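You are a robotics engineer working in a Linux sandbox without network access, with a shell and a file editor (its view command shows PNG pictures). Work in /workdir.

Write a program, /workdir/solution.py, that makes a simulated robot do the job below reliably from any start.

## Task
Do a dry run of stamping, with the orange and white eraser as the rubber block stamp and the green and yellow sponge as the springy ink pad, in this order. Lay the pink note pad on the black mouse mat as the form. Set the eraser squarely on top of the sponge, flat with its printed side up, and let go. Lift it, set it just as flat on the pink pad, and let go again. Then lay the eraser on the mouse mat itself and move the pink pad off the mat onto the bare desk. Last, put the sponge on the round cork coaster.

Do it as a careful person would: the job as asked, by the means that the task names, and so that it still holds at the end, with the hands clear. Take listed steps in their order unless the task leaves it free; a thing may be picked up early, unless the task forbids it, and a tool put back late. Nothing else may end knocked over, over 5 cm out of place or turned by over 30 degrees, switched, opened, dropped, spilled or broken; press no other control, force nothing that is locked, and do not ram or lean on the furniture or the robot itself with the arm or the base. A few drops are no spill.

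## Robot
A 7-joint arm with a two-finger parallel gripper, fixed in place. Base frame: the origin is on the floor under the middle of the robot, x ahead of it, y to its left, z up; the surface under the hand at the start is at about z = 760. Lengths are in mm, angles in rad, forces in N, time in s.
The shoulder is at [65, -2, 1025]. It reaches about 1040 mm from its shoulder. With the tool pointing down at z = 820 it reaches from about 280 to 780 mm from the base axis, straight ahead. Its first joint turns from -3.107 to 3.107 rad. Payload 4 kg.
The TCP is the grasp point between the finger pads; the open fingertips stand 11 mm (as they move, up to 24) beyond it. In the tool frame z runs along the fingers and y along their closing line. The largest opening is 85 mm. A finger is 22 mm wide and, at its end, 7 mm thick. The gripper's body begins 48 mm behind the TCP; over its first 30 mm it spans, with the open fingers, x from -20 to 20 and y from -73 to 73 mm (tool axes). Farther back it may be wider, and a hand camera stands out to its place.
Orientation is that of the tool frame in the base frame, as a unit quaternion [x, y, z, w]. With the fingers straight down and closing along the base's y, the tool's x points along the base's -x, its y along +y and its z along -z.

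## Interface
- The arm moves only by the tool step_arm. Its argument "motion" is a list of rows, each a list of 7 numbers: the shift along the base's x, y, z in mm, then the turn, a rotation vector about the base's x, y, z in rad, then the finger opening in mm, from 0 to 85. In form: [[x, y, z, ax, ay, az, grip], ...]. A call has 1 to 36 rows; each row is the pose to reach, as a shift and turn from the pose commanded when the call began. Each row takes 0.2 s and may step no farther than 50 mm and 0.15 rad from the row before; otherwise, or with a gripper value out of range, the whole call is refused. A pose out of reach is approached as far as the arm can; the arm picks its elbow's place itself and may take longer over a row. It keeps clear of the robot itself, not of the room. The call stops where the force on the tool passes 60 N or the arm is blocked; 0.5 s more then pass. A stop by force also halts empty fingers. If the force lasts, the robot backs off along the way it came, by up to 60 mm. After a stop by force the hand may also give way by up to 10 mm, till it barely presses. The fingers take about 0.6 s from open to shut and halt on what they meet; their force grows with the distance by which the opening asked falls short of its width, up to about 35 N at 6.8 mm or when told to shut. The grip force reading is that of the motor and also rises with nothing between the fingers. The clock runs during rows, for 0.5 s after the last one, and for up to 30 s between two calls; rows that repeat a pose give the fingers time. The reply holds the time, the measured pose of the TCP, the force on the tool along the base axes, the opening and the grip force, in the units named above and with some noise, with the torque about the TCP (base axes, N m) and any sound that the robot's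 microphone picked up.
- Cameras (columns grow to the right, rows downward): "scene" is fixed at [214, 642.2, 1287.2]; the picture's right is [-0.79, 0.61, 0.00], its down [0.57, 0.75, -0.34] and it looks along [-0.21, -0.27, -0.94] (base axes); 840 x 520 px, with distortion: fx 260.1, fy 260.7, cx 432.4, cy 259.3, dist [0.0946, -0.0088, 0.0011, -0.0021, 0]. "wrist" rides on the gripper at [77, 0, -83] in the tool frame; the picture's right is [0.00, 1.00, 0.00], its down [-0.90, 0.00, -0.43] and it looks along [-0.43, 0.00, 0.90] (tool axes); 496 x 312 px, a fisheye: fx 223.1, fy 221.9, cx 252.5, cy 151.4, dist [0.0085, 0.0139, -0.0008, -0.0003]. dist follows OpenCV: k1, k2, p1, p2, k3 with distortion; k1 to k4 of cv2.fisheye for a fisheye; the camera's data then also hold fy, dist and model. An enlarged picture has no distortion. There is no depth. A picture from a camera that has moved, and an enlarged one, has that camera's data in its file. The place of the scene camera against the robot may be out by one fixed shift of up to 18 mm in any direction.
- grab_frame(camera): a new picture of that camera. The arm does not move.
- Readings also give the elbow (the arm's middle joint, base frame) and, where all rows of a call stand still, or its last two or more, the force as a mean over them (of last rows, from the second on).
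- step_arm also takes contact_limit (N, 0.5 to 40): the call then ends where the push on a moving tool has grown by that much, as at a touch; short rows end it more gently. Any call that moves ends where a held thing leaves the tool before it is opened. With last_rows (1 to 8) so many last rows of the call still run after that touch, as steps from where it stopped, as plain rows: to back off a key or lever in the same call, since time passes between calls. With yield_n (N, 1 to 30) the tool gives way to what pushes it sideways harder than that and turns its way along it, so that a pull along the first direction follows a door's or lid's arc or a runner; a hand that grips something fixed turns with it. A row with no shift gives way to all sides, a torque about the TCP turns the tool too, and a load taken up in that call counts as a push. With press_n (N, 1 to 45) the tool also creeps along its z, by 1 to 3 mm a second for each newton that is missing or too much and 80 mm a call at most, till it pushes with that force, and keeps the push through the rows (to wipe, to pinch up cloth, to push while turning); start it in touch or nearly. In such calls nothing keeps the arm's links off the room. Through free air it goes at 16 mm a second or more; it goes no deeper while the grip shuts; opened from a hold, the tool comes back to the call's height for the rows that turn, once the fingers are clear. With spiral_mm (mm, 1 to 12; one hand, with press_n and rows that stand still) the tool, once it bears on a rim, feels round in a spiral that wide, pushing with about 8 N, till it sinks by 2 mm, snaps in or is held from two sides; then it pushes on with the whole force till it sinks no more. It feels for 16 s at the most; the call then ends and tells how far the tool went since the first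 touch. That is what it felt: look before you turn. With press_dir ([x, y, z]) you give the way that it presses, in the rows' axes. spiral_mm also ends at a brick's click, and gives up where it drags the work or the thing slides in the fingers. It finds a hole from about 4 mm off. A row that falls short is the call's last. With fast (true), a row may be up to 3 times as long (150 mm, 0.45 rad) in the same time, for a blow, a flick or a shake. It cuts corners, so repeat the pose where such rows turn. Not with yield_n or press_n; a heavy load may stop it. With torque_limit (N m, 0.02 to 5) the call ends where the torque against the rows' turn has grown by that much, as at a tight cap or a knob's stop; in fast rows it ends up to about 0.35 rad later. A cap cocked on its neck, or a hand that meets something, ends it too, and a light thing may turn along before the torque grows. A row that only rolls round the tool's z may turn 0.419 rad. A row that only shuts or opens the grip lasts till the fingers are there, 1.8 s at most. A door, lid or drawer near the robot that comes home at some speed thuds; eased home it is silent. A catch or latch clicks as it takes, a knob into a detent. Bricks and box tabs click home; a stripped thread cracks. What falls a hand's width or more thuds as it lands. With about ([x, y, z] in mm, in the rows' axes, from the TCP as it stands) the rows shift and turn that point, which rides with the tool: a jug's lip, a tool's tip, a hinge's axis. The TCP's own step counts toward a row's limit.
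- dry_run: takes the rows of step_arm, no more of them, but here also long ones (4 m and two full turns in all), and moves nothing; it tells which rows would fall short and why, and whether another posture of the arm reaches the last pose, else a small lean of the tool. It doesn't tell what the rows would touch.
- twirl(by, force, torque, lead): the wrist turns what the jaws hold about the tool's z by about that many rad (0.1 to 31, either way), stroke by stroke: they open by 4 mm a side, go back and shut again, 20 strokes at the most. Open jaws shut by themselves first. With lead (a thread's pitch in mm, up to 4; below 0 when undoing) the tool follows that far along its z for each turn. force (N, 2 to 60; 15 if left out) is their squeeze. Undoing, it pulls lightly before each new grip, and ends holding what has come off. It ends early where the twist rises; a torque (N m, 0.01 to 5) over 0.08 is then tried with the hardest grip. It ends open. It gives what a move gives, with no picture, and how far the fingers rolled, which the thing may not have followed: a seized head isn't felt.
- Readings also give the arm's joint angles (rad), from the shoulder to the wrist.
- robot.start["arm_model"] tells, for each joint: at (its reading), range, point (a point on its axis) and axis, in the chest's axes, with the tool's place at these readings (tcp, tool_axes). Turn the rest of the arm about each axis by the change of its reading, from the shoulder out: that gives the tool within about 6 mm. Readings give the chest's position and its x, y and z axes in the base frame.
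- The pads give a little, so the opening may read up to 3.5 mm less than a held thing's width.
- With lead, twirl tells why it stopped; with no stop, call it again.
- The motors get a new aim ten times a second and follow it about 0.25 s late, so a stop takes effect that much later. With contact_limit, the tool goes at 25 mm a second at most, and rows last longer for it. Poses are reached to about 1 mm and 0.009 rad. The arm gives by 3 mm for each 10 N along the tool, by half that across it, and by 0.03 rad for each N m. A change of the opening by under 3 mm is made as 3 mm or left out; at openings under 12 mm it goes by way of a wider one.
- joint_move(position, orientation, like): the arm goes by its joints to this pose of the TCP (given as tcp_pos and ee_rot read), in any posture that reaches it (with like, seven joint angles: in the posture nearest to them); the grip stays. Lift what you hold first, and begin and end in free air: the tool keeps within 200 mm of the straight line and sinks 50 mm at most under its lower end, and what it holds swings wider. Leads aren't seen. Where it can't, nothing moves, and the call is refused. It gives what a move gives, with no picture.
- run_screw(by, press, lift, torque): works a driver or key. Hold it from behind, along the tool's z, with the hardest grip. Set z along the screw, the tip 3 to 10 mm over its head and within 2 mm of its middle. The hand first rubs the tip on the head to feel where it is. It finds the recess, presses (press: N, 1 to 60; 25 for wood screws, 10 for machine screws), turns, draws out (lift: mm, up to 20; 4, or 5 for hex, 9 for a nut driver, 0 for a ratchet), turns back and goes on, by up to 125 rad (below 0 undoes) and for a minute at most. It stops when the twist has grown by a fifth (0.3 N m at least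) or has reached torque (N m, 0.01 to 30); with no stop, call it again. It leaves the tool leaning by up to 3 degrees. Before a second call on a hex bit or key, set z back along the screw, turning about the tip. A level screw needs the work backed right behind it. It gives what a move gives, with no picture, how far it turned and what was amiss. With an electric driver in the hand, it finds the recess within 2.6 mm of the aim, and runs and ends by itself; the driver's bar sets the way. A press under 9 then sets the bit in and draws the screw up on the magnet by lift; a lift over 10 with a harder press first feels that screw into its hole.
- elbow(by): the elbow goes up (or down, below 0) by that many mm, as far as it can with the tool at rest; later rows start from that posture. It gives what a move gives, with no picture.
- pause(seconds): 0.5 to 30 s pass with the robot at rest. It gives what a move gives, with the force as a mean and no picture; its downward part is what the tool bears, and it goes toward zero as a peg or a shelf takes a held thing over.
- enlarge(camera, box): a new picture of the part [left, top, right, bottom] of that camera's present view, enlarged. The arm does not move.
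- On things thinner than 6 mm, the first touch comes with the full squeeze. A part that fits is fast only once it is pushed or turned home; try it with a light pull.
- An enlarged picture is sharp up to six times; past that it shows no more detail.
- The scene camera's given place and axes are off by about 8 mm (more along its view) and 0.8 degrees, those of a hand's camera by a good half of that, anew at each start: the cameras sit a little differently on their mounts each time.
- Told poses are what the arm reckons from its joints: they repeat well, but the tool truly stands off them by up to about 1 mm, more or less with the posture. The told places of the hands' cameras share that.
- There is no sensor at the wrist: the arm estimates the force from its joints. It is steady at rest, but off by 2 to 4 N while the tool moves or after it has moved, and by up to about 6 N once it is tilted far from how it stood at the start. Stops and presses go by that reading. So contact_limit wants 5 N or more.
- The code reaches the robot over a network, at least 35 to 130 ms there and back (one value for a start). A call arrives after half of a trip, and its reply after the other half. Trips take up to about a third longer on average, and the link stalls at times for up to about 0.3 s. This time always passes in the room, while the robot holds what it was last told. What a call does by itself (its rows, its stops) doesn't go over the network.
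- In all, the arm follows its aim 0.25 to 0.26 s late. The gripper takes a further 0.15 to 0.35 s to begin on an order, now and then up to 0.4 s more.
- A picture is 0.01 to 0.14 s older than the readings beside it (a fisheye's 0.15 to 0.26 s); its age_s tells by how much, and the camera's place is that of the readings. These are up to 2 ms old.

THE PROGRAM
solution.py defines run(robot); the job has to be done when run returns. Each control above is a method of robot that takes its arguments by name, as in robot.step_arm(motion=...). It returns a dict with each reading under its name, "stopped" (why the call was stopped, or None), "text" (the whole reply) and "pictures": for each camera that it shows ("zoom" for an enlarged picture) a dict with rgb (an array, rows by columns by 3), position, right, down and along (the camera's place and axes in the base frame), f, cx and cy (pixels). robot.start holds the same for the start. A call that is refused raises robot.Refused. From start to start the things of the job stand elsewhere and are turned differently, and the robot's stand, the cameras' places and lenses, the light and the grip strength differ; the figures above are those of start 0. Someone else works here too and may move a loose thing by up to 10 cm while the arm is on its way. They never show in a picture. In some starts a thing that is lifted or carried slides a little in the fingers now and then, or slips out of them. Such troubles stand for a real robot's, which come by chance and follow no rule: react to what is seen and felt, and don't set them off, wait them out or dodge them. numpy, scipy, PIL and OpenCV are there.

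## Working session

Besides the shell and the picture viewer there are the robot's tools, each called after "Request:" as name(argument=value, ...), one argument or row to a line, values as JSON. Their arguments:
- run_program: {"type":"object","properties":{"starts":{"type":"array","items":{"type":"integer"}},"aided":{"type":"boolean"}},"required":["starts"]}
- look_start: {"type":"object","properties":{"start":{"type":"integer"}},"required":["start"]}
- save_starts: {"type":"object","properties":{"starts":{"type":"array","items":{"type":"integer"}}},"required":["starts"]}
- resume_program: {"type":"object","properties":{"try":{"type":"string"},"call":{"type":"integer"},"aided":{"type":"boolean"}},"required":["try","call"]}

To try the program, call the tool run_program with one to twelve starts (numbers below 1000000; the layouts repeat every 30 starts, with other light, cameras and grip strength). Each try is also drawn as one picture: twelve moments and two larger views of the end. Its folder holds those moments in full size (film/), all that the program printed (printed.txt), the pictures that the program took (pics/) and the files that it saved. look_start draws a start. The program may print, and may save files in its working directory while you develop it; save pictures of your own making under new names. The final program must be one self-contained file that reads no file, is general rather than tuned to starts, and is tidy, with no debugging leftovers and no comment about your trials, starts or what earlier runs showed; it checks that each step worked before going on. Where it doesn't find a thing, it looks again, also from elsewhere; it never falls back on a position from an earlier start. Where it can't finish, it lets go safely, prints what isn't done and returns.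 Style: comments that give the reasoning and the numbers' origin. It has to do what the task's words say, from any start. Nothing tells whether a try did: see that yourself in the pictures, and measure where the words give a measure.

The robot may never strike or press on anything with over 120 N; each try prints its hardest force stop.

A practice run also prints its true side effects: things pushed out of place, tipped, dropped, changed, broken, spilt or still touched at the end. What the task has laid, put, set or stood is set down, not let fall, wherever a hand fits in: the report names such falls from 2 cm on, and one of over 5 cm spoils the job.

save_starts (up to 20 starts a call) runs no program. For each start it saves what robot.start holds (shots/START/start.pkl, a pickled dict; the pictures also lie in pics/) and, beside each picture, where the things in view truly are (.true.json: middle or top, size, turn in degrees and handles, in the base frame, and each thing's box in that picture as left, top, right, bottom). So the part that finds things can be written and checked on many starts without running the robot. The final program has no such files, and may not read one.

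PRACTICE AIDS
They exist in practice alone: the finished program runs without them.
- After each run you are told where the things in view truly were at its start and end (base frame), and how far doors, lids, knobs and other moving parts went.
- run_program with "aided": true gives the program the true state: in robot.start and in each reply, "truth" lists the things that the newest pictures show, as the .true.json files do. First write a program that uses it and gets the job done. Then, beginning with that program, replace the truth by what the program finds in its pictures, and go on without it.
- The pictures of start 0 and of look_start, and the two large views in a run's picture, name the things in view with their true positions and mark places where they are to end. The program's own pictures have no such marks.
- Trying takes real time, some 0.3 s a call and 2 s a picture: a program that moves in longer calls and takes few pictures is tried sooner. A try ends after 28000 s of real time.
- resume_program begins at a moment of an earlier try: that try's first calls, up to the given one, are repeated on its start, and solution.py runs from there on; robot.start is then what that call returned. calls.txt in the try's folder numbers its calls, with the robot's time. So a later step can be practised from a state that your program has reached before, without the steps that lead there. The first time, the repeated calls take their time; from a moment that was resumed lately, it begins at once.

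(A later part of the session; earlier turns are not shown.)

```bash
cd /workdir; mkdir -p dev; cat > dev/summ.py <<'E'
import pickle, json, numpy as np, sys
for s in range(30):
    try: st=pickle.load(open(f'shots/{s}/start.pkl','rb'))
    except Exception as e: continue
    if s==0:
        for k,v in st.items():
            if k!='pictures': print(k,v)
        print({k:{a:(b if a!='rgb' else b.shape) for a,b in v.items()} for k,v in st['pictures'].items()})
    T={}
    for c in ('scene','wrist'):
        for t in json.load(open(f'shots/{s}/pics/000_{c}.true.json'))['things']:
            if 'key' in t['name'] and 'board' not in t['name']: continue
            T.setdefault(t['name'],t).setdefault('in',[]).append(c[0])
    print('---',s,st['tcp_pos'],st['ee_rot'],st['pictures']['scene']['position'],st['pictures']['scene']['along'], st['pictures']['scene']['f'])
    for n,t in T.items():
        print('   ',n,{k:v for k,v in t.items() if k not in('name','box')})
E
python3 dev/summ.py
```

```text
stopped None
text clock: 0.0
tcp_pos: [192.0, 483.3, 974.8]
ee_rot: [-0.001, 1.0, 0.0, 0.0]
ft_force: [0.0, 0.0, 0.0]
wrist_torque: [0.0, 0.0, 0.0]
grip_width: 85.2
grip_force: 0.1
joint angles: [1.255, 0.513, -0.073, 1.408, 0.038, 1.22, 1.81]
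elbow: [128.9, 194.0, 1392.0]
chest position: [-0.2, 0.0, 1024.9]
chest axes: [[1.0, 0.0004, 0.0], [-0.0004, 1.0, 0.0], [0.0, 0.0, 1.0]]
clock 0.0
tcp_pos [192.0, 483.3, 974.8]
ee_rot [-0.001, 1.0, 0.0, 0.0]
ft_force [0.0, 0.0, 0.0]
wrist_torque [0.0, 0.0, 0.0]
grip_width 85.2
grip_force 0.1
joint angles [1.255, 0.513, -0.073, 1.408, 0.038, 1.22, 1.81]
elbow [128.9, 194.0, 1392.0]
chest position [-0.2, 0.0, 1024.9]
chest axes [[1.0, 0.0004, 0.0], [-0.0004, 1.0, 0.0], [0.0, 0.0, 1.0]]
arm_model {'at': [1.25489, 0.51295, -0.07418, 1.409, 0.03875, 1.22051, 1.81008], 'range': [[-3.05433, 3.05433], [-2.19911, 2.19911], [-3.05433, 3.05433], [0.03491, 2.53073], [-3.05433, 3.05433], [-2.04204, 2.04204], [-3.05433, 3.05433]], 'point': [[60.0, 0.0, -128.4], [65.1, -1.7, 0.0], [103.2, 94.5, 183.3], [129.1, 194.2, 366.8], [169.1, 386.1, 295.7], [192.4, 482.8, 259.4], [192.3, 483.0, 91.9]], 'axis': [[0.0, 0.0, 1.0], [-0.9505, 0.3106, 0.0], [-0.1524, -0.4665, -0.8713], [-0.968, 0.2484, 0.0363], [-0.2215, -0.913, 0.3427], [-0.9718, 0.2357, -0.0001], [-0.0002, -0.0005, 1.0]], 'slides': [False, False, False, False, False, False, False], 'tcp': [192.3, 483.0, -50.1], 'tool_axes': [[-1.0, -0.0013, -0.0002], [-0.0013, 1.0, 0.0005], [0.0002, 0.0005, -1.0]]}
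{'scene': {'position': array([ 214. ,  642.2, 1287.2]), 'right': array([-0.7946,  0.6071,  0.    ]), 'down': array([ 0.5698,  0.7458, -0.345 ]), 'along': array([-0.2095, -0.2741, -0.9386]), 'f': 260.1, 'cx': 432.4, 'cy': 259.3, 'fy': 260.7, 'dist': array([ 0.0946, -0.0088,  0.0011, -0.0021,  0.    ]), 'model': 'radial', 'age_s': 0.031, 'rgb': (520, 840, 3)}, 'wrist': {'position': array([ 115. ,  483.4, 1057.1]), 'right': array([-0.001 ,  1.    ,  0.0011]), 'down': array([9.023e-01, 4.000e-04, 4.312e-01]), 'along': array([ 0.4312,  0.0015, -0.9022]), 'f': 223.1, 'cx': 252.5, 'cy': 151.4, 'fy': 221.9, 'dist': array([ 0.0085,  0.0139, -0.0008, -0.0003]), 'model': 'fisheye', 'age_s': 0.177, 'rgb': (312, 496, 3)}}
--- 0 [192.0, 483.3, 974.8] [-0.001, 1.0, 0.0, 0.0] [ 214.   642.2 1287.2] [-0.2095 -0.2741 -0.9386] 260.1
    sticky notes {'centre': [315.0, 385.0, 765.0], 'size': [76.0, 76.0, 10.0], 'yaw': -45.0, 'tilt': 0, 'foot_top_z': [760.0, 770.0], 'in': ['s', 'w']}
    mouse mat {'centre': [575.0, 304.0, 761.0], 'size': [320.0, 274.0, 3.0], 'yaw': -46.0, 'tilt': 0, 'foot_top_z': [760.0, 763.0], 'in': ['s', 'w']}
    eraser {'centre': [244.0, 437.0, 766.0], 'size': [62.0, 22.0, 12.0], 'yaw': -136.0, 'tilt': 0, 'foot_top_z': [760.0, 772.0], 'in': ['s', 'w']}
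    sponge {'centre': [665.0, 311.0, 779.0], 'corners': [[717.0, 301.0, 766.0], [654.0, 364.0, 766.0], [612.0, 322.0, 792.0], [675.0, 259.0, 792.0]], 'top_z': 795.0, 'in': ['s', 'w']}
    plywood desk {'top': [565.0, 495.0, 760.0], 'size': [1160.0, 560.0], 'yaw': -45.0, 'in': ['s', 'w']}
    coaster {'centre': [127.0, 839.0, 763.0], 'size': [100.0, 100.0, 6.0], 'yaw': 56.0, 'tilt': 0, 'foot_top_z': [760.0, 766.0], 'in': ['s', 'w']}
--- 1 [55.5, 456.9, 1016.6] [-0.002, 1.0, 0.001, 0.001] [  57.9  644.1 1287.3] [ 0.2798 -0.2096 -0.9369] 260.2
    sticky notes {'centre': [211.0, 400.0, 765.0], 'size': [76.0, 76.0, 10.0], 'yaw': 38.0, 'tilt': 0, 'foot_top_z': [760.0, 770.0], 'in': ['s', 'w']}
    mouse mat {'centre': [540.0, 268.0, 761.0], 'size': [320.0, 274.0, 3.0], 'yaw': -46.0, 'tilt': 0, 'foot_top_z': [760.0, 763.0], 'in': ['s', 'w']}
    eraser {'centre': [133.0, 472.0, 766.0], 'size': [62.0, 22.0, 12.0], 'yaw': 163.0, 'tilt': 0, 'foot_top_z': [760.0, 772.0], 'in': ['s', 'w']}
    sponge {'centre': [629.0, 276.0, 779.0], 'corners': [[682.0, 266.0, 766.0], [619.0, 329.0, 766.0], [576.0, 287.0, 792.0], [640.0, 223.0, 792.0]], 'top_z': 795.0, 'in': ['s', 'w']}
    plywood desk {'top': [530.0, 460.0, 760.0], 'size': [1160.0, 560.0], 'yaw': -45.0, 'in': ['s', 'w']}
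    coaster {'centre': [194.0, 852.0, 763.0], 'size': [100.0, 100.0, 6.0], 'yaw': 82.0, 'tilt': 0, 'foot_top_z': [760.0, 766.0], 'in': ['s', 'w']}
--- 2 [453.8, 117.4, 997.1] [-0.002, 1.0, -0.001, 0.003] [  53.6  642.  1446.9] [ 0.124  -0.2795 -0.9521] 260.1
    sticky notes {'centre': [385.0, 386.0, 765.0], 'size': [76.0, 76.0, 10.0], 'yaw': -45.0, 'tilt': 0, 'foot_top_z': [760.0, 770.0], 'in': ['s', 'w']}
    mouse mat {'centre': [646.0, 304.0, 761.0], 'size': [320.0, 274.0, 3.0], 'yaw': -46.0, 'tilt': 0, 'foot_top_z': [760.0, 763.0], 'in': ['s', 'w']}
    eraser {'centre': [209.0, 521.0, 766.0], 'size': [62.0, 22.0, 12.0], 'yaw': -55.0, 'tilt': 0, 'foot_top_z': [760.0, 772.0], 'in': ['s', 'w']}
    sponge {'centre': [735.0, 311.0, 779.0], 'corners': [[788.0, 301.0, 766.0], [725.0, 364.0, 766.0], [682.0, 322.0, 792.0], [746.0, 259.0, 792.0]], 'top_z': 795.0, 'in': ['s', 'w']}
    plywood desk {'top': [636.0, 495.0, 760.0], 'size': [1160.0, 560.0], 'yaw': -45.0, 'in': ['s', 'w']}
    coaster {'centre': [169.0, 810.0, 763.0], 'size': [100.0, 100.0, 6.0], 'yaw': -151.0, 'tilt': 0, 'foot_top_z': [760.0, 766.0], 'in': ['s', 'w']}
    computer mouse {'centre': [568.0, 329.0, 783.0], 'size': [67.0, 127.0, 41.0], 'yaw': -45.0, 'tilt': 0, 'foot_top_z': [763.0, 804.0], 'in': ['s', 'w']}
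    right mouse button {'centre': [600.0, 345.0, 789.0], 'handles': [[606.0, 347.0, 789.0]], 'moves': 'slides', 'axis': [0.0, 0.0, -1.0], 'now': -0.0, 'shut_open': [0.0, 1.0], 'in': ['s', 'w']}
    left mouse button {'centre': [577.0, 364.0, 789.0], 'handles': [[579.0, 371.0, 789.0]], 'moves': 'slides', 'axis': [0.0, 0.0, -1.0], 'now': -0.0, 'shut_open': [0.0, 1.0], 'in': ['s', 'w']}
--- 3 [189.7, 419.7, 1000.8] [-0.001, 1.0, 0.001, 0.001] [ 392.   647.2 1286.8] [-0.2808 -0.1    -0.9545] 260.1
    sticky notes {'centre': [350.0, 350.0, 765.0], 'size': [76.0, 76.0, 10.0], 'yaw': -45.0, 'tilt': 0, 'foot_top_z': [760.0, 770.0], 'in': ['s', 'w']}
    mouse mat {'centre': [611.0, 268.0, 761.0], 'size': [320.0, 274.0, 3.0], 'yaw': -46.0, 'tilt': 0, 'foot_top_z': [760.0, 763.0], 'in': ['s', 'w']}
    eraser {'centre': [198.0, 481.0, 766.0], 'size': [62.0, 22.0, 12.0], 'yaw': -75.0, 'tilt': 0, 'foot_top_z': [760.0, 772.0], 'in': ['s', 'w']}
    sponge {'centre': [700.0, 276.0, 779.0], 'corners': [[753.0, 266.0, 766.0], [689.0, 329.0, 766.0], [647.0, 287.0, 792.0], [710.0, 223.0, 792.0]], 'top_z': 795.0, 'in': ['s', 'w']}
    plywood desk {'top': [601.0, 460.0, 760.0], 'size': [1160.0, 560.0], 'yaw': -45.0, 'in': ['s', 'w']}
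    coaster {'centre': [103.0, 750.0, 763.0], 'size': [100.0, 100.0, 6.0], 'yaw': -48.0, 'tilt': 0, 'foot_top_z': [760.0, 766.0], 'in': ['s', 'w']}
--- 4 [382.7, 191.1, 986.9] [-0.002, 1.0, 0.0, 0.001] [ 220.6  642.  1446.7] [ 0.0199 -0.2795 -0.9599] 316.1
    sticky notes {'centre': [279.0, 421.0, 765.0], 'size': [76.0, 76.0, 10.0], 'yaw': -45.0, 'tilt': 0, 'foot_top_z': [760.0, 770.0], 'in': ['s', 'w']}
    mouse mat {'centre': [540.0, 339.0, 761.0], 'size': [320.0, 274.0, 3.0], 'yaw': -46.0, 'tilt': 0, 'foot_top_z': [760.0, 763.0], 'in': ['s', 'w']}
    eraser {'centre': [191.0, 502.0, 766.0], 'size': [62.0, 22.0, 12.0], 'yaw': -45.0, 'tilt': 0, 'foot_top_z': [760.0, 772.0], 'in': ['s', 'w']}
    sponge {'centre': [629.0, 347.0, 779.0], 'corners': [[682.0, 336.0, 766.0], [619.0, 400.0, 766.0], [576.0, 357.0, 792.0], [640.0, 294.0, 792.0]], 'top_z': 795.0, 'in': ['s', 'w']}
    plywood desk {'top': [530.0, 531.0, 760.0], 'size': [1160.0, 560.0], 'yaw': -45.0, 'in': ['s', 'w']}
    coaster {'centre': [95.0, 872.0, 763.0], 'size': [100.0, 100.0, 6.0], 'yaw': 148.0, 'tilt': 0, 'foot_top_z': [760.0, 766.0], 'in': ['s', 'w']}
    computer mouse {'centre': [462.0, 365.0, 783.0], 'size': [67.0, 127.0, 41.0], 'yaw': -45.0, 'tilt': 0, 'foot_top_z': [763.0, 804.0], 'in': ['s', 'w']}
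    right mouse button {'centre': [494.0, 380.0, 789.0], 'handles': [[500.0, 382.0, 789.0]], 'moves': 'slides', 'axis': [0.0, 0.0, -1.0], 'now': -0.0, 'shut_open': [0.0, 1.0], 'in': ['s', 'w']}
    scroll wheel {'centre': [483.0, 390.0, 786.0], 'moves': 'turns', 'axis': [0.76, -0.66, 0.0], 'pivot': [483.0, 390.0, 786.0], 'now': -0.0, 'shut_open': [0.0, 360.0], 'in': ['s', 'w']}
    left mouse button {'centre': [471.0, 400.0, 789.0], 'handles': [[473.0, 406.0, 789.0]], 'moves': 'slides', 'axis': [0.0, 0.0, -1.0], 'now': -0.0, 'shut_open': [0.0, 1.0], 'in': ['s', 'w']}
--- 5 [451.7, 301.6, 1048.6] [0.0, 1.0, 0.0, 0.0] [  68.1  647.5 1292.1] [ 0.6338 -0.0877 -0.7685] 264.8
    sticky notes {'centre': [385.0, 244.0, 765.0], 'size': [76.0, 76.0, 10.0], 'yaw': -45.0, 'tilt': 0, 'foot_top_z': [760.0, 770.0], 'in': ['s', 'w']}
    mouse mat {'centre': [646.0, 162.0, 761.0], 'size': [320.0, 274.0, 3.0], 'yaw': -46.0, 'tilt': 0, 'foot_top_z': [760.0, 763.0], 'in': ['s', 'w']}
    eraser {'centre': [282.0, 323.0, 766.0], 'size': [62.0, 22.0, 12.0], 'yaw': -158.0, 'tilt': 0, 'foot_top_z': [760.0, 772.0], 'in': ['s', 'w']}
    sponge {'centre': [735.0, 170.0, 779.0], 'corners': [[788.0, 159.0, 766.0], [725.0, 223.0, 766.0], [682.0, 181.0, 792.0], [746.0, 117.0, 792.0]], 'top_z': 795.0, 'in': ['s', 'w']}
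    plywood desk {'top': [636.0, 354.0, 760.0], 'size': [1160.0, 560.0], 'yaw': -45.0, 'in': ['s', 'w']}
    coaster {'centre': [216.0, 716.0, 763.0], 'size': [100.0, 100.0, 6.0], 'yaw': -136.0, 'tilt': 0, 'foot_top_z': [760.0, 766.0], 'in': ['s', 'w']}
--- 6 [201.6, 412.9, 1022.7] [0.0, 1.0, 0.0, 0.0] [  50.2  640.8 1447. ] [ 0.0101 -0.3257 -0.9454] 338.8
    sticky notes {'centre': [350.0, 421.0, 765.0], 'size': [76.0, 76.0, 10.0], 'yaw': -45.0, 'tilt': 0, 'foot_top_z': [760.0, 770.0], 'in': ['s', 'w']}
    mouse mat {'centre': [611.0, 339.0, 761.0], 'size': [320.0, 274.0, 3.0], 'yaw': -46.0, 'tilt': 0, 'foot_top_z': [760.0, 763.0], 'in': ['s', 'w']}
    eraser {'centre': [81.0, 656.0, 766.0], 'size': [62.0, 22.0, 12.0], 'yaw': -53.0, 'tilt': 0, 'foot_top_z': [760.0, 772.0], 'in': ['s', 'w']}
    sponge {'centre': [700.0, 346.0, 779.0], 'corners': [[753.0, 336.0, 766.0], [690.0, 399.0, 766.0], [647.0, 357.0, 792.0], [711.0, 294.0, 792.0]], 'top_z': 795.0, 'in': ['s', 'w']}
    plywood desk {'top': [601.0, 530.0, 760.0], 'size': [1160.0, 560.0], 'yaw': -45.0, 'in': ['s', 'w']}
    coaster {'centre': [95.0, 781.0, 763.0], 'size': [100.0, 100.0, 6.0], 'yaw': -45.0, 'tilt': 0, 'foot_top_z': [760.0, 766.0], 'in': ['s', 'w']}
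--- 7 [371.2, 270.7, 1076.5] [-0.001, 1.0, 0.0, 0.0] [ 215.4  639.9 1447.8] [-0.1619 -0.3532 -0.9215] 302.8
    sticky notes {'centre': [279.0, 421.0, 765.0], 'size': [76.0, 76.0, 10.0], 'yaw': -45.0, 'tilt': 0, 'foot_top_z': [760.0, 770.0], 'in': ['s', 'w']}
    mouse mat {'centre': [540.0, 339.0, 761.0], 'size': [320.0, 274.0, 3.0], 'yaw': -46.0, 'tilt': 0, 'foot_top_z': [760.0, 763.0], 'in': ['s', 'w']}
    eraser {'centre': [41.0, 655.0, 766.0], 'size': [62.0, 22.0, 12.0], 'yaw': -130.0, 'tilt': 0, 'foot_top_z': [760.0, 772.0], 'in': ['s', 'w']}
    sponge {'centre': [629.0, 347.0, 779.0], 'corners': [[682.0, 336.0, 766.0], [619.0, 400.0, 766.0], [576.0, 357.0, 792.0], [640.0, 294.0, 792.0]], 'top_z': 795.0, 'in': ['s', 'w']}
    plywood desk {'top': [530.0, 531.0, 760.0], 'size': [1160.0, 560.0], 'yaw': -45.0, 'in': ['s', 'w']}
    coaster {'centre': [60.0, 839.0, 763.0], 'size': [100.0, 100.0, 6.0], 'yaw': 64.0, 'tilt': 0, 'foot_top_z': [760.0, 766.0], 'in': ['s', 'w']}
    computer mouse {'centre': [462.0, 365.0, 783.0], 'size': [67.0, 127.0, 41.0], 'yaw': -45.0, 'tilt': 0, 'foot_top_z': [763.0, 804.0], 'in': ['s', 'w']}
    left mouse button {'centre': [471.0, 400.0, 789.0], 'handles': [[473.0, 406.0, 789.0]], 'moves': 'slides', 'axis': [0.0, 0.0, -1.0], 'now': -0.0, 'shut_open': [0.0, 1.0], 'in': ['s', 'w']}
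    right mouse button {'centre': [494.0, 380.0, 789.0], 'handles': [[500.0, 382.0, 789.0]], 'moves': 'slides', 'axis': [0.0, 0.0, -1.0], 'now': -0.0, 'shut_open': [0.0, 1.0], 'in': ['s', 'w']}
    scroll wheel {'centre': [483.0, 390.0, 786.0], 'moves': 'turns', 'axis': [0.76, -0.66, 0.0], 'pivot': [483.0, 390.0, 786.0], 'now': -0.0, 'shut_open': [0.0, 360.0], 'in': ['s', 'w']}
--- 8 [439.9, 318.4, 1047.9] [-0.001, 1.0, 0.0, 0.0] [  58.8  498.1 1286.9] [ 0.3061 -0.0649 -0.9498] 260.1
    sticky notes {'centre': [350.0, 350.0, 765.0], 'size': [76.0, 76.0, 10.0], 'yaw': -45.0, 'tilt': 0, 'foot_top_z': [760.0, 770.0], 'in': ['s', 'w']}
    mouse mat {'centre': [611.0, 268.0, 761.0], 'size': [320.0, 274.0, 3.0], 'yaw': -46.0, 'tilt': 0, 'foot_top_z': [760.0, 763.0], 'in': ['s', 'w']}
    eraser {'centre': [178.0, 513.0, 766.0], 'size': [62.0, 22.0, 12.0], 'yaw': 48.0, 'tilt': 0, 'foot_top_z': [760.0, 772.0], 'in': ['s', 'w']}
    sponge {'centre': [700.0, 276.0, 779.0], 'corners': [[753.0, 266.0, 766.0], [689.0, 329.0, 766.0], [647.0, 287.0, 792.0], [710.0, 223.0, 792.0]], 'top_z': 795.0, 'in': ['s', 'w']}
    plywood desk {'top': [601.0, 460.0, 760.0], 'size': [1160.0, 560.0], 'yaw': -45.0, 'in': ['s', 'w']}
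    coaster {'centre': [127.0, 762.0, 763.0], 'size': [100.0, 100.0, 6.0], 'yaw': -53.0, 'tilt': 0, 'foot_top_z': [760.0, 766.0], 'in': ['s', 'w']}
    left mouse button {'centre': [542.0, 329.0, 789.0], 'handles': [[543.0, 336.0, 789.0]], 'moves': 'slides', 'axis': [0.0, 0.0, -1.0], 'now': -0.0, 'shut_open': [0.0, 1.0], 'in': ['s', 'w']}
--- 9 [543.3, -9.8, 1013.6] [-0.001, 1.0, 0.0, 0.0] [  53.5  635.9 1449.5] [ 0.1233 -0.493  -0.8612] 300.5
    sticky notes {'centre': [291.0, 320.0, 765.0], 'size': [76.0, 76.0, 10.0], 'yaw': -50.0, 'tilt': 0, 'foot_top_z': [760.0, 770.0], 'in': ['s', 'w']}
    mouse mat {'centre': [575.0, 233.0, 761.0], 'size': [320.0, 274.0, 3.0], 'yaw': -46.0, 'tilt': 0, 'foot_top_z': [760.0, 763.0], 'in': ['s', 'w']}
    eraser {'centre': [207.0, 404.0, 766.0], 'size': [62.0, 22.0, 12.0], 'yaw': 140.0, 'tilt': 0, 'foot_top_z': [760.0, 772.0], 'in': ['s', 'w']}
    sponge {'centre': [665.0, 241.0, 779.0], 'corners': [[717.0, 230.0, 766.0], [654.0, 294.0, 766.0], [612.0, 251.0, 792.0], [675.0, 188.0, 792.0]], 'top_z': 795.0, 'in': ['s', 'w']}
    plywood desk {'top': [566.0, 424.0, 760.0], 'size': [1160.0, 560.0], 'yaw': -45.0, 'in': ['s', 'w']}
    coaster {'centre': [60.0, 675.0, 763.0], 'size': [100.0, 100.0, 6.0], 'yaw': -45.0, 'tilt': 0, 'foot_top_z': [760.0, 766.0], 'in': ['s', 'w']}
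    intake fan {'centre': [831.0, -31.0, 865.0], 'moves': 'turns', 'axis': [0.71, -0.71, 0.0], 'pivot': [831.0, -31.0, 865.0], 'now': -0.0, 'shut_open': [0.0, 360.0], 'in': ['s', 'w']}
    computer glass door {'centre': [799.0, 190.0, 996.0], 'handles': [[643.0, 48.0, 1000.0]], 'moves': 'turns', 'axis': [0.0, 0.0, -1.0], 'pivot': [951.0, 346.0, 1000.0], 'now': 0.0, 'shut_open': [0.0, 48.0], 'in': ['s', 'w']}
    computer mouse {'centre': [498.0, 259.0, 783.0], 'size': [67.0, 127.0, 41.0], 'yaw': -45.0, 'tilt': 0, 'foot_top_z': [763.0, 804.0], 'in': ['s', 'w']}
    right mouse button {'centre': [529.0, 274.0, 789.0], 'handles': [[536.0, 276.0, 789.0]], 'moves': 'slides', 'axis': [0.0, 0.0, -1.0], 'now': -0.0, 'shut_open': [0.0, 1.0], 'in': ['s', 'w']}
< truncated lines 112-193 >
...'s', 'w']}
    plywood desk {'top': [601.0, 460.0, 760.0], 'size': [1160.0, 560.0], 'yaw': -45.0, 'in': ['s', 'w']}
    coaster {'centre': [163.0, 784.0, 763.0], 'size': [100.0, 100.0, 6.0], 'yaw': -45.0, 'tilt': 0, 'foot_top_z': [760.0, 766.0], 'in': ['s', 'w']}
    computer mouse {'centre': [533.0, 294.0, 783.0], 'size': [67.0, 127.0, 41.0], 'yaw': -45.0, 'tilt': 0, 'foot_top_z': [763.0, 804.0], 'in': ['s', 'w']}
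    right mouse button {'centre': [565.0, 309.0, 789.0], 'handles': [[571.0, 312.0, 789.0]], 'moves': 'slides', 'axis': [0.0, 0.0, -1.0], 'now': -0.0, 'shut_open': [0.0, 1.0], 'in': ['s', 'w']}
    left mouse button {'centre': [542.0, 329.0, 789.0], 'handles': [[543.0, 336.0, 789.0]], 'moves': 'slides', 'axis': [0.0, 0.0, -1.0], 'now': -0.0, 'shut_open': [0.0, 1.0], 'in': ['s', 'w']}
--- 18 [510.2, 186.2, 991.6] [0.0, 1.0, 0.0, 0.0] [ 223.1  641.6 1446.9] [ 0.1086 -0.2945 -0.9495] 292.2
    sticky notes {'centre': [348.0, 398.0, 765.0], 'size': [76.0, 76.0, 10.0], 'yaw': 46.0, 'tilt': 0, 'foot_top_z': [760.0, 770.0], 'in': ['s', 'w']}
    mouse mat {'centre': [646.0, 304.0, 761.0], 'size': [320.0, 274.0, 3.0], 'yaw': -46.0, 'tilt': 0, 'foot_top_z': [760.0, 763.0], 'in': ['s', 'w']}
    eraser {'centre': [264.0, 511.0, 766.0], 'size': [62.0, 22.0, 12.0], 'yaw': -11.0, 'tilt': 0, 'foot_top_z': [760.0, 772.0], 'in': ['s', 'w']}
    sponge {'centre': [735.0, 311.0, 779.0], 'corners': [[788.0, 301.0, 766.0], [725.0, 364.0, 766.0], [682.0, 322.0, 792.0], [746.0, 259.0, 792.0]], 'top_z': 795.0, 'in': ['s', 'w']}
    plywood desk {'top': [636.0, 495.0, 760.0], 'size': [1160.0, 560.0], 'yaw': -45.0, 'in': ['s', 'w']}
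    coaster {'centre': [104.0, 744.0, 763.0], 'size': [100.0, 100.0, 6.0], 'yaw': -38.0, 'tilt': 0, 'foot_top_z': [760.0, 766.0], 'in': ['s', 'w']}
    computer mouse {'centre': [568.0, 329.0, 783.0], 'size': [67.0, 127.0, 41.0], 'yaw': -45.0, 'tilt': 0, 'foot_top_z': [763.0, 804.0], 'in': ['s', 'w']}
    right mouse button {'centre': [600.0, 345.0, 789.0], 'handles': [[606.0, 347.0, 789.0]], 'moves': 'slides', 'axis': [0.0, 0.0, -1.0], 'now': -0.0, 'shut_open': [0.0, 1.0], 'in': ['s', 'w']}
    scroll wheel {'centre': [589.0, 355.0, 786.0], 'moves': 'turns', 'axis': [0.76, -0.66, 0.0], 'pivot': [589.0, 355.0, 786.0], 'now': -0.0, 'shut_open': [0.0, 360.0], 'in': ['s', 'w']}
    left mouse button {'centre': [577.0, 364.0, 789.0], 'handles': [[579.0, 371.0, 789.0]], 'moves': 'slides', 'axis': [0.0, 0.0, -1.0], 'now': -0.0, 'shut_open': [0.0, 1.0], 'in': ['s', 'w']}
--- 19 [304.6, 344.3, 983.1] [-0.001, 1.0, 0.0, 0.0] [  47.  -628.3 1455.8] [-0.1077  0.7604 -0.6405] 345.6
    sticky notes {'centre': [350.0, 350.0, 765.0], 'size': [76.0, 76.0, 10.0], 'yaw': -45.0, 'tilt': 0, 'foot_top_z': [760.0, 770.0], 'in': ['s', 'w']}
    mouse mat {'centre': [611.0, 268.0, 761.0], 'size': [320.0, 274.0, 3.0], 'yaw': -46.0, 'tilt': 0, 'foot_top_z': [760.0, 763.0], 'in': ['s', 'w']}
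    eraser {'centre': [256.0, 460.0, 766.0], 'size': [62.0, 22.0, 12.0], 'yaw': -58.0, 'tilt': 0, 'foot_top_z': [760.0, 772.0], 'in': ['s', 'w']}
    sponge {'centre': [700.0, 276.0, 779.0], 'corners': [[753.0, 266.0, 766.0], [689.0, 329.0, 766.0], [647.0, 287.0, 792.0], [710.0, 223.0, 792.0]], 'top_z': 795.0, 'in': ['s', 'w']}
    plywood desk {'top': [601.0, 460.0, 760.0], 'size': [1160.0, 560.0], 'yaw': -45.0, 'in': ['s', 'w']}
    coaster {'centre': [34.0, 691.0, 763.0], 'size': [100.0, 100.0, 6.0], 'yaw': -134.0, 'tilt': 0, 'foot_top_z': [760.0, 766.0], 'in': ['s', 'w']}
--- 20 [464.3, 124.5, 1014.1] [0.0, 1.0, 0.001, 0.001] [ 221.4  641.  1447. ] [ 0.0495 -0.3184 -0.9467] 267.1
    sticky notes {'centre': [350.0, 350.0, 765.0], 'size': [76.0, 76.0, 10.0], 'yaw': -45.0, 'tilt': 0, 'foot_top_z': [760.0, 770.0], 'in': ['s', 'w']}
    mouse mat {'centre': [611.0, 268.0, 761.0], 'size': [320.0, 274.0, 3.0], 'yaw': -46.0, 'tilt': 0, 'foot_top_z': [760.0, 763.0], 'in': ['s', 'w']}
    eraser {'centre': [193.0, 514.0, 766.0], 'size': [62.0, 22.0, 12.0], 'yaw': -43.0, 'tilt': 0, 'foot_top_z': [760.0, 772.0], 'in': ['s', 'w']}
    sponge {'centre': [700.0, 276.0, 779.0], 'corners': [[753.0, 266.0, 766.0], [689.0, 329.0, 766.0], [647.0, 287.0, 792.0], [710.0, 223.0, 792.0]], 'top_z': 795.0, 'in': ['s', 'w']}
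    plywood desk {'top': [601.0, 460.0, 760.0], 'size': [1160.0, 560.0], 'yaw': -45.0, 'in': ['s', 'w']}
    coaster {'centre': [226.0, 866.0, 763.0], 'size': [100.0, 100.0, 6.0], 'yaw': 48.0, 'tilt': 0, 'foot_top_z': [760.0, 766.0], 'in': ['s', 'w']}
    computer mouse {'centre': [533.0, 294.0, 783.0], 'size': [67.0, 127.0, 41.0], 'yaw': -45.0, 'tilt': 0, 'foot_top_z': [763.0, 804.0], 'in': ['s', 'w']}
    right mouse button {'centre': [565.0, 309.0, 789.0], 'handles': [[571.0, 312.0, 789.0]], 'moves': 'slides', 'axis': [0.0, 0.0, -1.0], 'now': -0.0, 'shut_open': [0.0, 1.0], 'in': ['s', 'w']}
    scroll wheel {'centre': [553.0, 319.0, 786.0], 'moves': 'turns', 'axis': [0.76, -0.66, 0.0], 'pivot': [553.0, 319.0, 786.0], 'now': -0.0, 'shut_open': [0.0, 360.0], 'in': ['s', 'w']}
    left mouse button {'centre': [542.0, 329.0, 789.0], 'handles': [[543.0, 336.0, 789.0]], 'moves': 'slides', 'axis': [0.0, 0.0, -1.0], 'now': -0.0, 'shut_open': [0.0, 1.0], 'in': ['s', 'w']}
--- 21 [242.3, 425.7, 977.5] [-0.001, 1.0, 0.0, 0.0] [ 392.7  642.9 1287.4] [-0.2561 -0.2482 -0.9343] 286.2
    sticky notes {'centre': [279.0, 350.0, 765.0], 'size': [76.0, 76.0, 10.0], 'yaw': -45.0, 'tilt': 0, 'foot_top_z': [760.0, 770.0], 'in': ['s', 'w']}
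    mouse mat {'centre': [540.0, 268.0, 761.0], 'size': [320.0, 274.0, 3.0], 'yaw': -46.0, 'tilt': 0, 'foot_top_z': [760.0, 763.0], 'in': ['s', 'w']}
    eraser {'centre': [191.0, 431.0, 766.0], 'size': [62.0, 22.0, 12.0], 'yaw': -45.0, 'tilt': 0, 'foot_top_z': [760.0, 772.0], 'in': ['s', 'w']}
    sponge {'centre': [629.0, 276.0, 779.0], 'corners': [[682.0, 266.0, 766.0], [619.0, 329.0, 766.0], [576.0, 287.0, 792.0], [640.0, 223.0, 792.0]], 'top_z': 795.0, 'in': ['s', 'w']}
    plywood desk {'top': [530.0, 460.0, 760.0], 'size': [1160.0, 560.0], 'yaw': -45.0, 'in': ['s', 'w']}
    coaster {'centre': [4.0, 716.0, 763.0], 'size': [100.0, 100.0, 6.0], 'yaw': 41.0, 'tilt': 0, 'foot_top_z': [760.0, 766.0], 'in': ['s', 'w']}
--- 22 [416.5, 193.7, 1019.5] [0.001, 1.0, 0.0, -0.001] [  62.7  484.8 1293.5] [ 0.4444 -0.5328 -0.7202] 373.1
    sticky notes {'centre': [445.0, 50.0, 765.0], 'size': [76.0, 76.0, 10.0], 'yaw': -90.0, 'tilt': 0, 'foot_top_z': [760.0, 770.0], 'in': ['s', 'w']}
    mouse mat {'centre': [571.0, -193.0, 761.0], 'size': [320.0, 274.0, 3.0], 'yaw': -91.0, 'tilt': 0, 'foot_top_z': [760.0, 763.0], 'in': ['s', 'w']}
    eraser {'centre': [428.0, 311.0, 766.0], 'size': [62.0, 22.0, 12.0], 'yaw': 34.0, 'tilt': 0, 'foot_top_z': [760.0, 772.0], 'in': ['s', 'w']}
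    sponge {'centre': [640.0, -250.0, 779.0], 'corners': [[670.0, -295.0, 766.0], [670.0, -205.0, 766.0], [610.0, -205.0, 792.0], [610.0, -295.0, 792.0]], 'top_z': 795.0, 'in': ['s', 'w']}
    plywood desk {'top': [700.0, -50.0, 760.0], 'size': [1160.0, 560.0], 'yaw': -90.0, 'in': ['s', 'w']}
    coaster {'centre': [478.0, 510.0, 763.0], 'size': [100.0, 100.0, 6.0], 'yaw': -96.0, 'tilt': 0, 'foot_top_z': [760.0, 766.0], 'in': ['s', 'w']}
--- 23 [60.4, 455.9, 1060.6] [0.0, 1.0, 0.001, 0.001] [  53.6  642.5 1286.8] [ 0.1255 -0.2626 -0.9567] 260.1
    sticky notes {'centre': [314.0, 456.0, 765.0], 'size': [76.0, 76.0, 10.0], 'yaw': -45.0, 'tilt': 0, 'foot_top_z': [760.0, 770.0], 'in': ['s', 'w']}
    mouse mat {'centre': [575.0, 374.0, 761.0], 'size': [320.0, 274.0, 3.0], 'yaw': -46.0, 'tilt': 0, 'foot_top_z': [760.0, 763.0], 'in': ['s', 'w']}
    eraser {'centre': [211.0, 546.0, 766.0], 'size': [62.0, 22.0, 12.0], 'yaw': -136.0, 'tilt': 0, 'foot_top_z': [760.0, 772.0], 'in': ['s', 'w']}
    sponge {'centre': [665.0, 382.0, 779.0], 'corners': [[717.0, 372.0, 766.0], [654.0, 435.0, 766.0], [612.0, 393.0, 792.0], [675.0, 329.0, 792.0]], 'top_z': 795.0, 'in': ['s', 'w']}
    plywood desk {'top': [565.0, 566.0, 760.0], 'size': [1160.0, 560.0], 'yaw': -45.0, 'in': ['s', 'w']}
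    coaster {'centre': [77.0, 866.0, 763.0], 'size': [100.0, 100.0, 6.0], 'yaw': -136.0, 'tilt': 0, 'foot_top_z': [760.0, 766.0], 'in': ['s', 'w']}
--- 24 [87.3, 470.0, 999.3] [-0.001, 1.0, 0.001, 0.0] [ 227.1  498.7 1446.4] [ 0.247  -0.0458 -0.9679] 319.2
    sticky notes {'centre': [315.0, 315.0, 765.0], 'size': [76.0, 76.0, 10.0], 'yaw': -45.0, 'tilt': 0, 'foot_top_z': [760.0, 770.0], 'in': ['s', 'w']}
    mouse mat {'centre': [575.0, 233.0, 761.0], 'size': [320.0, 274.0, 3.0], 'yaw': -46.0, 'tilt': 0, 'foot_top_z': [760.0, 763.0], 'in': ['s', 'w']}
    eraser {'centre': [176.0, 422.0, 766.0], 'size': [62.0, 22.0, 12.0], 'yaw': -156.0, 'tilt': 0, 'foot_top_z': [760.0, 772.0], 'in': ['s', 'w']}
    sponge {'centre': [665.0, 241.0, 779.0], 'corners': [[717.0, 230.0, 766.0], [654.0, 294.0, 766.0], [612.0, 251.0, 792.0], [675.0, 188.0, 792.0]], 'top_z': 795.0, 'in': ['s', 'w']}
    plywood desk {'top': [566.0, 424.0, 760.0], 'size': [1160.0, 560.0], 'yaw': -45.0, 'in': ['s', 'w']}
    coaster {'centre': [60.0, 675.0, 763.0], 'size': [100.0, 100.0, 6.0], 'yaw': -45.0, 'tilt': 0, 'foot_top_z': [760.0, 766.0], 'in': ['s', 'w']}
--- 25 [4.3, 481.5, 987.2] [0.0, 1.0, 0.0, 0.0] [  56.4  641.5 1287.6] [ 0.223  -0.2977 -0.9283] 274.3
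    sticky notes {'centre': [350.0, 421.0, 765.0], 'size': [76.0, 76.0, 10.0], 'yaw': -45.0, 'tilt': 0, 'foot_top_z': [760.0, 770.0], 'in': ['s', 'w']}
    mouse mat {'centre': [611.0, 339.0, 761.0], 'size': [320.0, 274.0, 3.0], 'yaw': -46.0, 'tilt': 0, 'foot_top_z': [760.0, 763.0], 'in': ['s', 'w']}
    eraser {'centre': [262.0, 484.0, 766.0], 'size': [62.0, 22.0, 12.0], 'yaw': 10.0, 'tilt': 0, 'foot_top_z': [760.0, 772.0], 'in': ['s', 'w']}
    sponge {'centre': [700.0, 346.0, 779.0], 'corners': [[753.0, 336.0, 766.0], [690.0, 399.0, 766.0], [647.0, 357.0, 792.0], [711.0, 294.0, 792.0]], 'top_z': 795.0, 'in': ['s', 'w']}
    plywood desk {'top': [601.0, 530.0, 760.0], 'size': [1160.0, 560.0], 'yaw': -45.0, 'in': ['s', 'w']}
    coaster {'centre': [56.0, 769.0, 763.0], 'size': [100.0, 100.0, 6.0], 'yaw': -48.0, 'tilt': 0, 'foot_top_z': [760.0, 766.0], 'in': ['s', 'w']}
--- 26 [312.4, 287.7, 1004.8] [0.0, 1.0, 0.0, 0.0] [  63.2  648.8 1448.8] [ 0.463  -0.0403 -0.8854] 337.3
    sticky notes {'centre': [315.0, 315.0, 765.0], 'size': [76.0, 76.0, 10.0], 'yaw': -45.0, 'tilt': 0, 'foot_top_z': [760.0, 770.0], 'in': ['s', 'w']}
    mouse mat {'centre': [576.0, 233.0, 761.0], 'size': [320.0, 274.0, 3.0], 'yaw': -46.0, 'tilt': 0, 'foot_top_z': [760.0, 763.0], 'in': ['s', 'w']}
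    eraser {'centre': [243.0, 373.0, 766.0], 'size': [62.0, 22.0, 12.0], 'yaw': 147.0, 'tilt': 0, 'foot_top_z': [760.0, 772.0], 'in': ['s', 'w']}
    sponge {'centre': [665.0, 240.0, 779.0], 'corners': [[718.0, 230.0, 766.0], [654.0, 293.0, 766.0], [612.0, 251.0, 792.0], [675.0, 188.0, 792.0]], 'top_z': 795.0, 'in': ['s', 'w']}
    plywood desk {'top': [566.0, 424.0, 760.0], 'size': [1160.0, 560.0], 'yaw': -45.0, 'in': ['s', 'w']}
    coaster {'centre': [150.0, 789.0, 763.0], 'size': [100.0, 100.0, 6.0], 'yaw': 137.0, 'tilt': 0, 'foot_top_z': [760.0, 766.0], 'in': ['s', 'w']}
--- 27 [440.6, 221.1, 971.2] [0.0, 1.0, 0.0, -0.001] [ 222.6  644.1 1446.3] [ 0.092  -0.2063 -0.9742] 283.7
    sticky notes {'centre': [350.0, 421.0, 765.0], 'size': [76.0, 76.0, 10.0], 'yaw': -45.0, 'tilt': 0, 'foot_top_z': [760.0, 770.0], 'in': ['s', 'w']}
    mouse mat {'centre': [611.0, 339.0, 761.0], 'size': [320.0, 274.0, 3.0], 'yaw': -46.0, 'tilt': 0, 'foot_top_z': [760.0, 763.0], 'in': ['s', 'w']}
    eraser {'centre': [287.0, 480.0, 766.0], 'size': [62.0, 22.0, 12.0], 'yaw': 66.0, 'tilt': 0, 'foot_top_z': [760.0, 772.0], 'in': ['s', 'w']}
    sponge {'centre': [700.0, 347.0, 779.0], 'corners': [[753.0, 336.0, 766.0], [689.0, 400.0, 766.0], [647.0, 357.0, 792.0], [710.0, 294.0, 792.0]], 'top_z': 795.0, 'in': ['s', 'w']}
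    plywood desk {'top': [601.0, 531.0, 760.0], 'size': [1160.0, 560.0], 'yaw': -45.0, 'in': ['s', 'w']}
    coaster {'centre': [144.0, 861.0, 763.0], 'size': [100.0, 100.0, 6.0], 'yaw': 39.0, 'tilt': 0, 'foot_top_z': [760.0, 766.0], 'in': ['s', 'w']}
    computer mouse {'centre': [533.0, 365.0, 783.0], 'size': [67.0, 127.0, 41.0], 'yaw': -45.0, 'tilt': 0, 'foot_top_z': [763.0, 804.0], 'in': ['s', 'w']}
    right mouse button {'centre': [565.0, 380.0, 789.0], 'handles': [[571.0, 382.0, 789.0]], 'moves': 'slides', 'axis': [0.0, 0.0, -1.0], 'now': -0.0, 'shut_open': [0.0, 1.0], 'in': ['s', 'w']}
    scroll wheel {'centre': [553.0, 390.0, 786.0], 'moves': 'turns', 'axis': [0.76, -0.66, 0.0], 'pivot': [553.0, 390.0, 786.0], 'now': -0.0, 'shut_open': [0.0, 360.0], 'in': ['s', 'w']}
    left mouse button {'centre': [542.0, 400.0, 789.0], 'handles': [[543.0, 406.0, 789.0]], 'moves': 'slides', 'axis': [0.0, 0.0, -1.0], 'now': -0.0, 'shut_open': [0.0, 1.0], 'in': ['s', 'w']}
--- 28 [270.3, 371.8, 1014.2] [0.0, 1.0, 0.0, 0.0] [  48.9  493.8 1286.2] [-0.0397 -0.2166 -0.9755] 260.1
    sticky notes {'centre': [315.0, 385.0, 765.0], 'size': [76.0, 76.0, 10.0], 'yaw': -45.0, 'tilt': 0, 'foot_top_z': [760.0, 770.0], 'in': ['s', 'w']}
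    mouse mat {'centre': [575.0, 304.0, 761.0], 'size': [320.0, 274.0, 3.0], 'yaw': -46.0, 'tilt': 0, 'foot_top_z': [760.0, 763.0], 'in': ['s', 'w']}
    eraser {'centre': [99.0, 577.0, 766.0], 'size': [62.0, 22.0, 12.0], 'yaw': 86.0, 'tilt': 0, 'foot_top_z': [760.0, 772.0], 'in': ['s', 'w']}
    sponge {'centre': [665.0, 311.0, 779.0], 'corners': [[717.0, 301.0, 766.0], [654.0, 364.0, 766.0], [612.0, 322.0, 792.0], [675.0, 259.0, 792.0]], 'top_z': 795.0, 'in': ['s', 'w']}
    plywood desk {'top': [565.0, 495.0, 760.0], 'size': [1160.0, 560.0], 'yaw': -45.0, 'in': ['s', 'w']}
    coaster {'centre': [16.0, 725.0, 763.0], 'size': [100.0, 100.0, 6.0], 'yaw': 156.0, 'tilt': 0, 'foot_top_z': [760.0, 766.0], 'in': ['s', 'w']}
--- 29 [-12.2, 459.9, 1025.5] [0.0, 1.0, 0.001, -0.001] [ 393.5  493.6 1447. ] [-0.227  -0.2222 -0.9482] 367.0
    sticky notes {'centre': [314.0, 456.0, 765.0], 'size': [76.0, 76.0, 10.0], 'yaw': -45.0, 'tilt': 0, 'foot_top_z': [760.0, 770.0], 'in': ['s', 'w']}
    mouse mat {'centre': [575.0, 374.0, 761.0], 'size': [320.0, 274.0, 3.0], 'yaw': -46.0, 'tilt': 0, 'foot_top_z': [760.0, 763.0], 'in': ['s', 'w']}
    eraser {'centre': [178.0, 563.0, 766.0], 'size': [62.0, 22.0, 12.0], 'yaw': -39.0, 'tilt': 0, 'foot_top_z': [760.0, 772.0], 'in': ['s', 'w']}
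    sponge {'centre': [665.0, 382.0, 779.0], 'corners': [[717.0, 372.0, 766.0], [654.0, 435.0, 766.0], [612.0, 393.0, 792.0], [675.0, 329.0, 792.0]], 'top_z': 795.0, 'in': ['s', 'w']}
    plywood desk {'top': [565.0, 566.0, 760.0], 'size': [1160.0, 560.0], 'yaw': -45.0, 'in': ['s', 'w']}
    coaster {'centre': [78.0, 873.0, 763.0], 'size': [100.0, 100.0, 6.0], 'yaw': 44.0, 'tilt': 0, 'foot_top_z': [760.0, 766.0], 'in': ['s', 'w']}
```

```bash
cd /workdir; cat > dev/summ2.py <<'E'
import pickle, json, numpy as np, sys, cv2
def load(s):
    st=pickle.load(open(f'shots/{s}/start.pkl','rb'))
    T={}
    for c in ('scene','wrist'):
        for t in json.load(open(f'shots/{s}/pics/000_{c}.true.json'))['things']:
            T.setdefault(t['name'],t).setdefault('in',[]).append(c[0])
    return st,T
if __name__=='__main__':
  ims=[]
  for s in range(30):
    st,T=load(s)
    d=T['plywood desk']; a=np.radians(d['yaw']); R=np.array([[np.cos(a),np.sin(a)],[-np.sin(a),np.cos(a)]]); o=np.array(d['top'][:2])
    def L(n):
        if n not in T: return '   none'
        p=R@(np.array(T[n]['centre'][:2])-o); return '%5.0f %5.0f y%4.0f r%4.0f'%(p[0],p[1],(T[n].get('yaw',d['yaw'])-d['yaw']+90)%180-90, np.hypot(*T[n]['centre'][:2]))
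    print(s,d['yaw'],'base',(R@-o).round(),'| pad',L('sticky notes'),'| er',L('eraser'),'| co',L('coaster'),'| sp',L('sponge'),'| mat',L('mouse mat'))
    im=st['pictures']['scene']['rgb'].copy(); cv2.putText(im,str(s),(10,30),0,1,(255,255,0),2); ims.append(im)
  for k in range(5):
    m=np.vstack([np.hstack(ims[6*k+2*r:6*k+2*r+2]) for r in range(3)])
    cv2.imwrite(f'dev/m{k}.png',m[...,::-1])
  st,T=load(2)
  for s in range(30):
    st,T=load(s); d=T['plywood desk']; a=np.radians(d['yaw']); R=np.array([[np.cos(a),np.sin(a)],[-np.sin(a),np.cos(a)]]); o=np.array(d['top'][:2])
    for n,t in T.items():
        if 'centre' in t and n not in globals().setdefault('seen',set()) and ' key' not in n:
            seen.add(n); print(s,n,(R@(np.array(t['centre'][:2])-o)).round(),t['centre'][2],t.get('size'))
E
python3 dev/summ2.py
```

```text
0 -45.0 base [ -49. -750.] | pad   -99  -255 y   0 r 497 | er  -186  -268 y  89 r 501 | co  -553   -66 y -79 r 849 | sp   201   -59 y   0 r 734 | mat   142  -128 y  -1 r 650
1 -45.0 base [ -49. -700.] | pad  -183  -268 y  83 r 452 | er  -289  -272 y  28 r 490 | co  -515    40 y -53 r 874 | sp   200   -60 y   0 r 687 | mat   143  -129 y  -1 r 603
2 -45.0 base [-100. -800.] | pad  -100  -255 y   0 r 545 | er  -320  -284 y -10 r 561 | co  -553  -107 y  74 r 827 | sp   200   -60 y   0 r 798 | mat   142  -128 y  -1 r 714
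3 -45.0 base [-100. -750.] | pad  -100  -255 y   0 r 495 | er  -300  -270 y -30 r 520 | co  -557  -147 y  -3 r 757 | sp   200   -60 y   0 r 752 | mat   143  -129 y  -1 r 667
4 -45.0 base [   1. -750.] | pad  -100  -255 y   0 r 505 | er  -219  -260 y   0 r 537 | co  -549   -66 y  13 r 877 | sp   200   -60 y   0 r 718 | mat   143  -129 y  -1 r 638
5 -45.0 base [-199. -700.] | pad  -100  -255 y   0 r 456 | er  -228  -272 y  67 r 429 | co  -553   -41 y  89 r 748 | sp   200   -60 y   0 r 754 | mat   143  -129 y  -1 r 666
6 -45.0 base [ -50. -800.] | pad  -100  -255 y   0 r 547 | er  -457  -279 y  -8 r 661 | co  -535  -180 y   0 r 787 | sp   200   -60 y   0 r 781 | mat   142  -128 y  -1 r 699
7 -45.0 base [   1. -750.] | pad  -100  -255 y   0 r 505 | er  -433  -258 y -85 r 656 | co  -550  -115 y -71 r 841 | sp   200   -60 y   0 r 718 | mat   143  -129 y  -1 r 638
8 -45.0 base [-100. -750.] | pad  -100  -255 y   0 r 495 | er  -337  -262 y -87 r 543 | co  -549  -122 y  -8 r 773 | sp   200   -60 y   0 r 752 | mat   143  -129 y  -1 r 667
9 -45.0 base [-100. -700.] | pad  -121  -268 y  -5 r 433 | er  -240  -268 y   5 r 454 | co  -535  -180 y   0 r 678 | sp   199   -59 y   0 r 707 | mat   141  -129 y  -1 r 620
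10 -45.0 base [-100. -800.] | pad  -100  -255 y   0 r 545 | er  -317  -269 y -12 r 574 | co  -541   -62 y -86 r 860 | sp   200   -60 y   0 r 798 | mat   142  -128 y  -1 r 714
11 -45.0 base [ -49. -750.] | pad  -124  -269 y   3 r 487 | er  -281  -258 y  -9 r 543 | co  -552  -110 y  23 r 814 | sp   201   -59 y   0 r 734 | mat   142  -128 y  -1 r 650
12 -45.0 base [ -49. -700.] | pad  -100  -255 y   0 r 448 | er  -386  -263 y -28 r 552 | co  -535  -180 y   0 r 711 | sp   200   -60 y   0 r 687 | mat   143  -129 y  -1 r 603
13 -45.0 base [-100. -750.] | pad  -100  -255 y   0 r 495 | er  -310  -272 y  23 r 522 | co  -534    26 y  10 r 890 | sp   200   -60 y   0 r 752 | mat   143  -129 y  -1 r 667
14 -45.0 base [ -49. -700.] | pad  -100  -255 y   0 r 448 | er  -188  -284 y  13 r 438 | co  -553  -214 y -26 r 700 | sp   200   -60 y   0 r 687 | mat   143  -129 y  -1 r 603
15 -45.0 base [-100. -750.] | pad  -100  -255 y   0 r 495 | er  -306  -262 y -72 r 530 | co  -535  -180 y   0 r 717 | sp   200   -60 y   0 r 752 | mat   143  -129 y  -1 r 667
16 -45.0 base [ -49. -750.] | pad   -99  -255 y   0 r 497 | er  -243  -272 y  24 r 515 | co  -535  -180 y   0 r 748 | sp   201   -59 y   0 r 734 | mat   142  -128 y  -1 r 650
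17 -45.0 base [-100. -750.] | pad  -100  -255 y   0 r 495 | er  -326  -267 y -56 r 534 | co  -539   -81 y   0 r 801 | sp   200   -60 y   0 r 752 | mat   143  -129 y  -1 r 667
18 -45.0 base [-100. -800.] | pad  -135  -272 y -89 r 529 | er  -274  -252 y  34 r 575 | co  -552  -200 y   7 r 751 | sp   200   -60 y   0 r 798 | mat   142  -128 y  -1 r 714
19 -45.0 base [-100. -750.] | pad  -100  -255 y   0 r 495 | er  -244  -244 y -13 r 526 | co  -564  -238 y -89 r 692 | sp   200   -60 y   0 r 752 | mat   143  -129 y  -1 r 667
20 -45.0 base [-100. -750.] | pad  -100  -255 y   0 r 495 | er  -327  -250 y   2 r 549 | co  -552    22 y -87 r 895 | sp   200   -60 y   0 r 752 | mat   143  -129 y  -1 r 667
21 -45.0 base [ -49. -700.] | pad  -100  -255 y   0 r 448 | er  -219  -260 y   0 r 471 | co  -553  -191 y  86 r 716 | sp   200   -60 y   0 r 687 | mat   143  -129 y  -1 r 603
22 -90.0 base [ -50. -700.] | pad  -100  -255 y   0 r 448 | er  -361  -272 y -56 r 529 | co  -560  -222 y  -6 r 699 | sp   200   -60 y   0 r 687 | mat   143  -129 y  -1 r 603
23 -45.0 base [   1. -800.] | pad  -100  -255 y   0 r 554 | er  -236  -264 y  89 r 585 | co  -557  -133 y  89 r 869 | sp   201   -59 y   0 r 767 | mat   143  -129 y  -1 r 686
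24 -45.0 base [-100. -700.] | pad  -100  -255 y   0 r 445 | er  -274  -277 y  69 r 457 | co  -535  -180 y   0 r 678 | sp   199   -59 y   0 r 707 | mat   141  -129 y  -1 r 620
25 -45.0 base [ -50. -800.] | pad  -100  -255 y   0 r 547 | er  -207  -272 y  55 r 550 | co  -554  -216 y  -3 r 771 | sp   200   -60 y   0 r 781 | mat   142  -128 y  -1 r 699
26 -45.0 base [-100. -700.] | pad  -100  -255 y   0 r 445 | er  -192  -264 y  12 r 445 | co  -552   -36 y   2 r 803 | sp   200   -60 y   0 r 707 | mat   142  -128 y  -1 r 621
27 -45.0 base [ -49. -800.] | pad  -100  -255 y   0 r 547 | er  -186  -258 y -69 r 559 | co  -556   -90 y  84 r 873 | sp   200   -60 y   0 r 781 | mat   143  -129 y  -1 r 699
28 -45.0 base [ -49. -750.] | pad   -99  -255 y   0 r 497 | er  -387  -272 y -49 r 585 | co  -551  -226 y  21 r 725 | sp   201   -59 y   0 r 734 | mat   142  -128 y  -1 r 650
29 -45.0 base [   1. -800.] | pad  -100  -255 y   0 r 554 | er  -272  -276 y   6 r 590 | co  -561  -127 y  89 r 876 | sp   201   -59 y   0 r 767 | mat   143  -129 y  -1 r 686
0 sticky notes [ -99. -255.] 765.0 [76.0, 76.0, 10.0]
0 mouse mat [ 142. -128.] 761.0 [320.0, 274.0, 3.0]
0 eraser [-186. -268.] 766.0 [62.0, 22.0, 12.0]
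0 sponge [201. -59.] 779.0 None
0 coaster [-553.  -66.] 763.0 [100.0, 100.0, 6.0]
2 computer mouse [  69. -165.] 783.0 [67.0, 127.0, 41.0]
2 right mouse button [  81. -132.] 789.0 None
2 left mouse button [  51. -134.] 789.0 None
4 scroll wheel [  66. -133.] 786.0 None
9 intake fan [ 509. -134.] 865.0 None
9 computer glass door [330.  -1.] 996.0 None
9 processor fan [445.  57.] 1070.0 None
9 dust filter tray [419.  -4.] 775.0 None
9 desktop computer [464.   4.] 982.0 [270.0, 462.0, 445.0]
11 headset [ 470. -111.] 1258.0 [168.0, 213.0, 107.0]
14 monitor power button [83. 65.] 945.0 None
```

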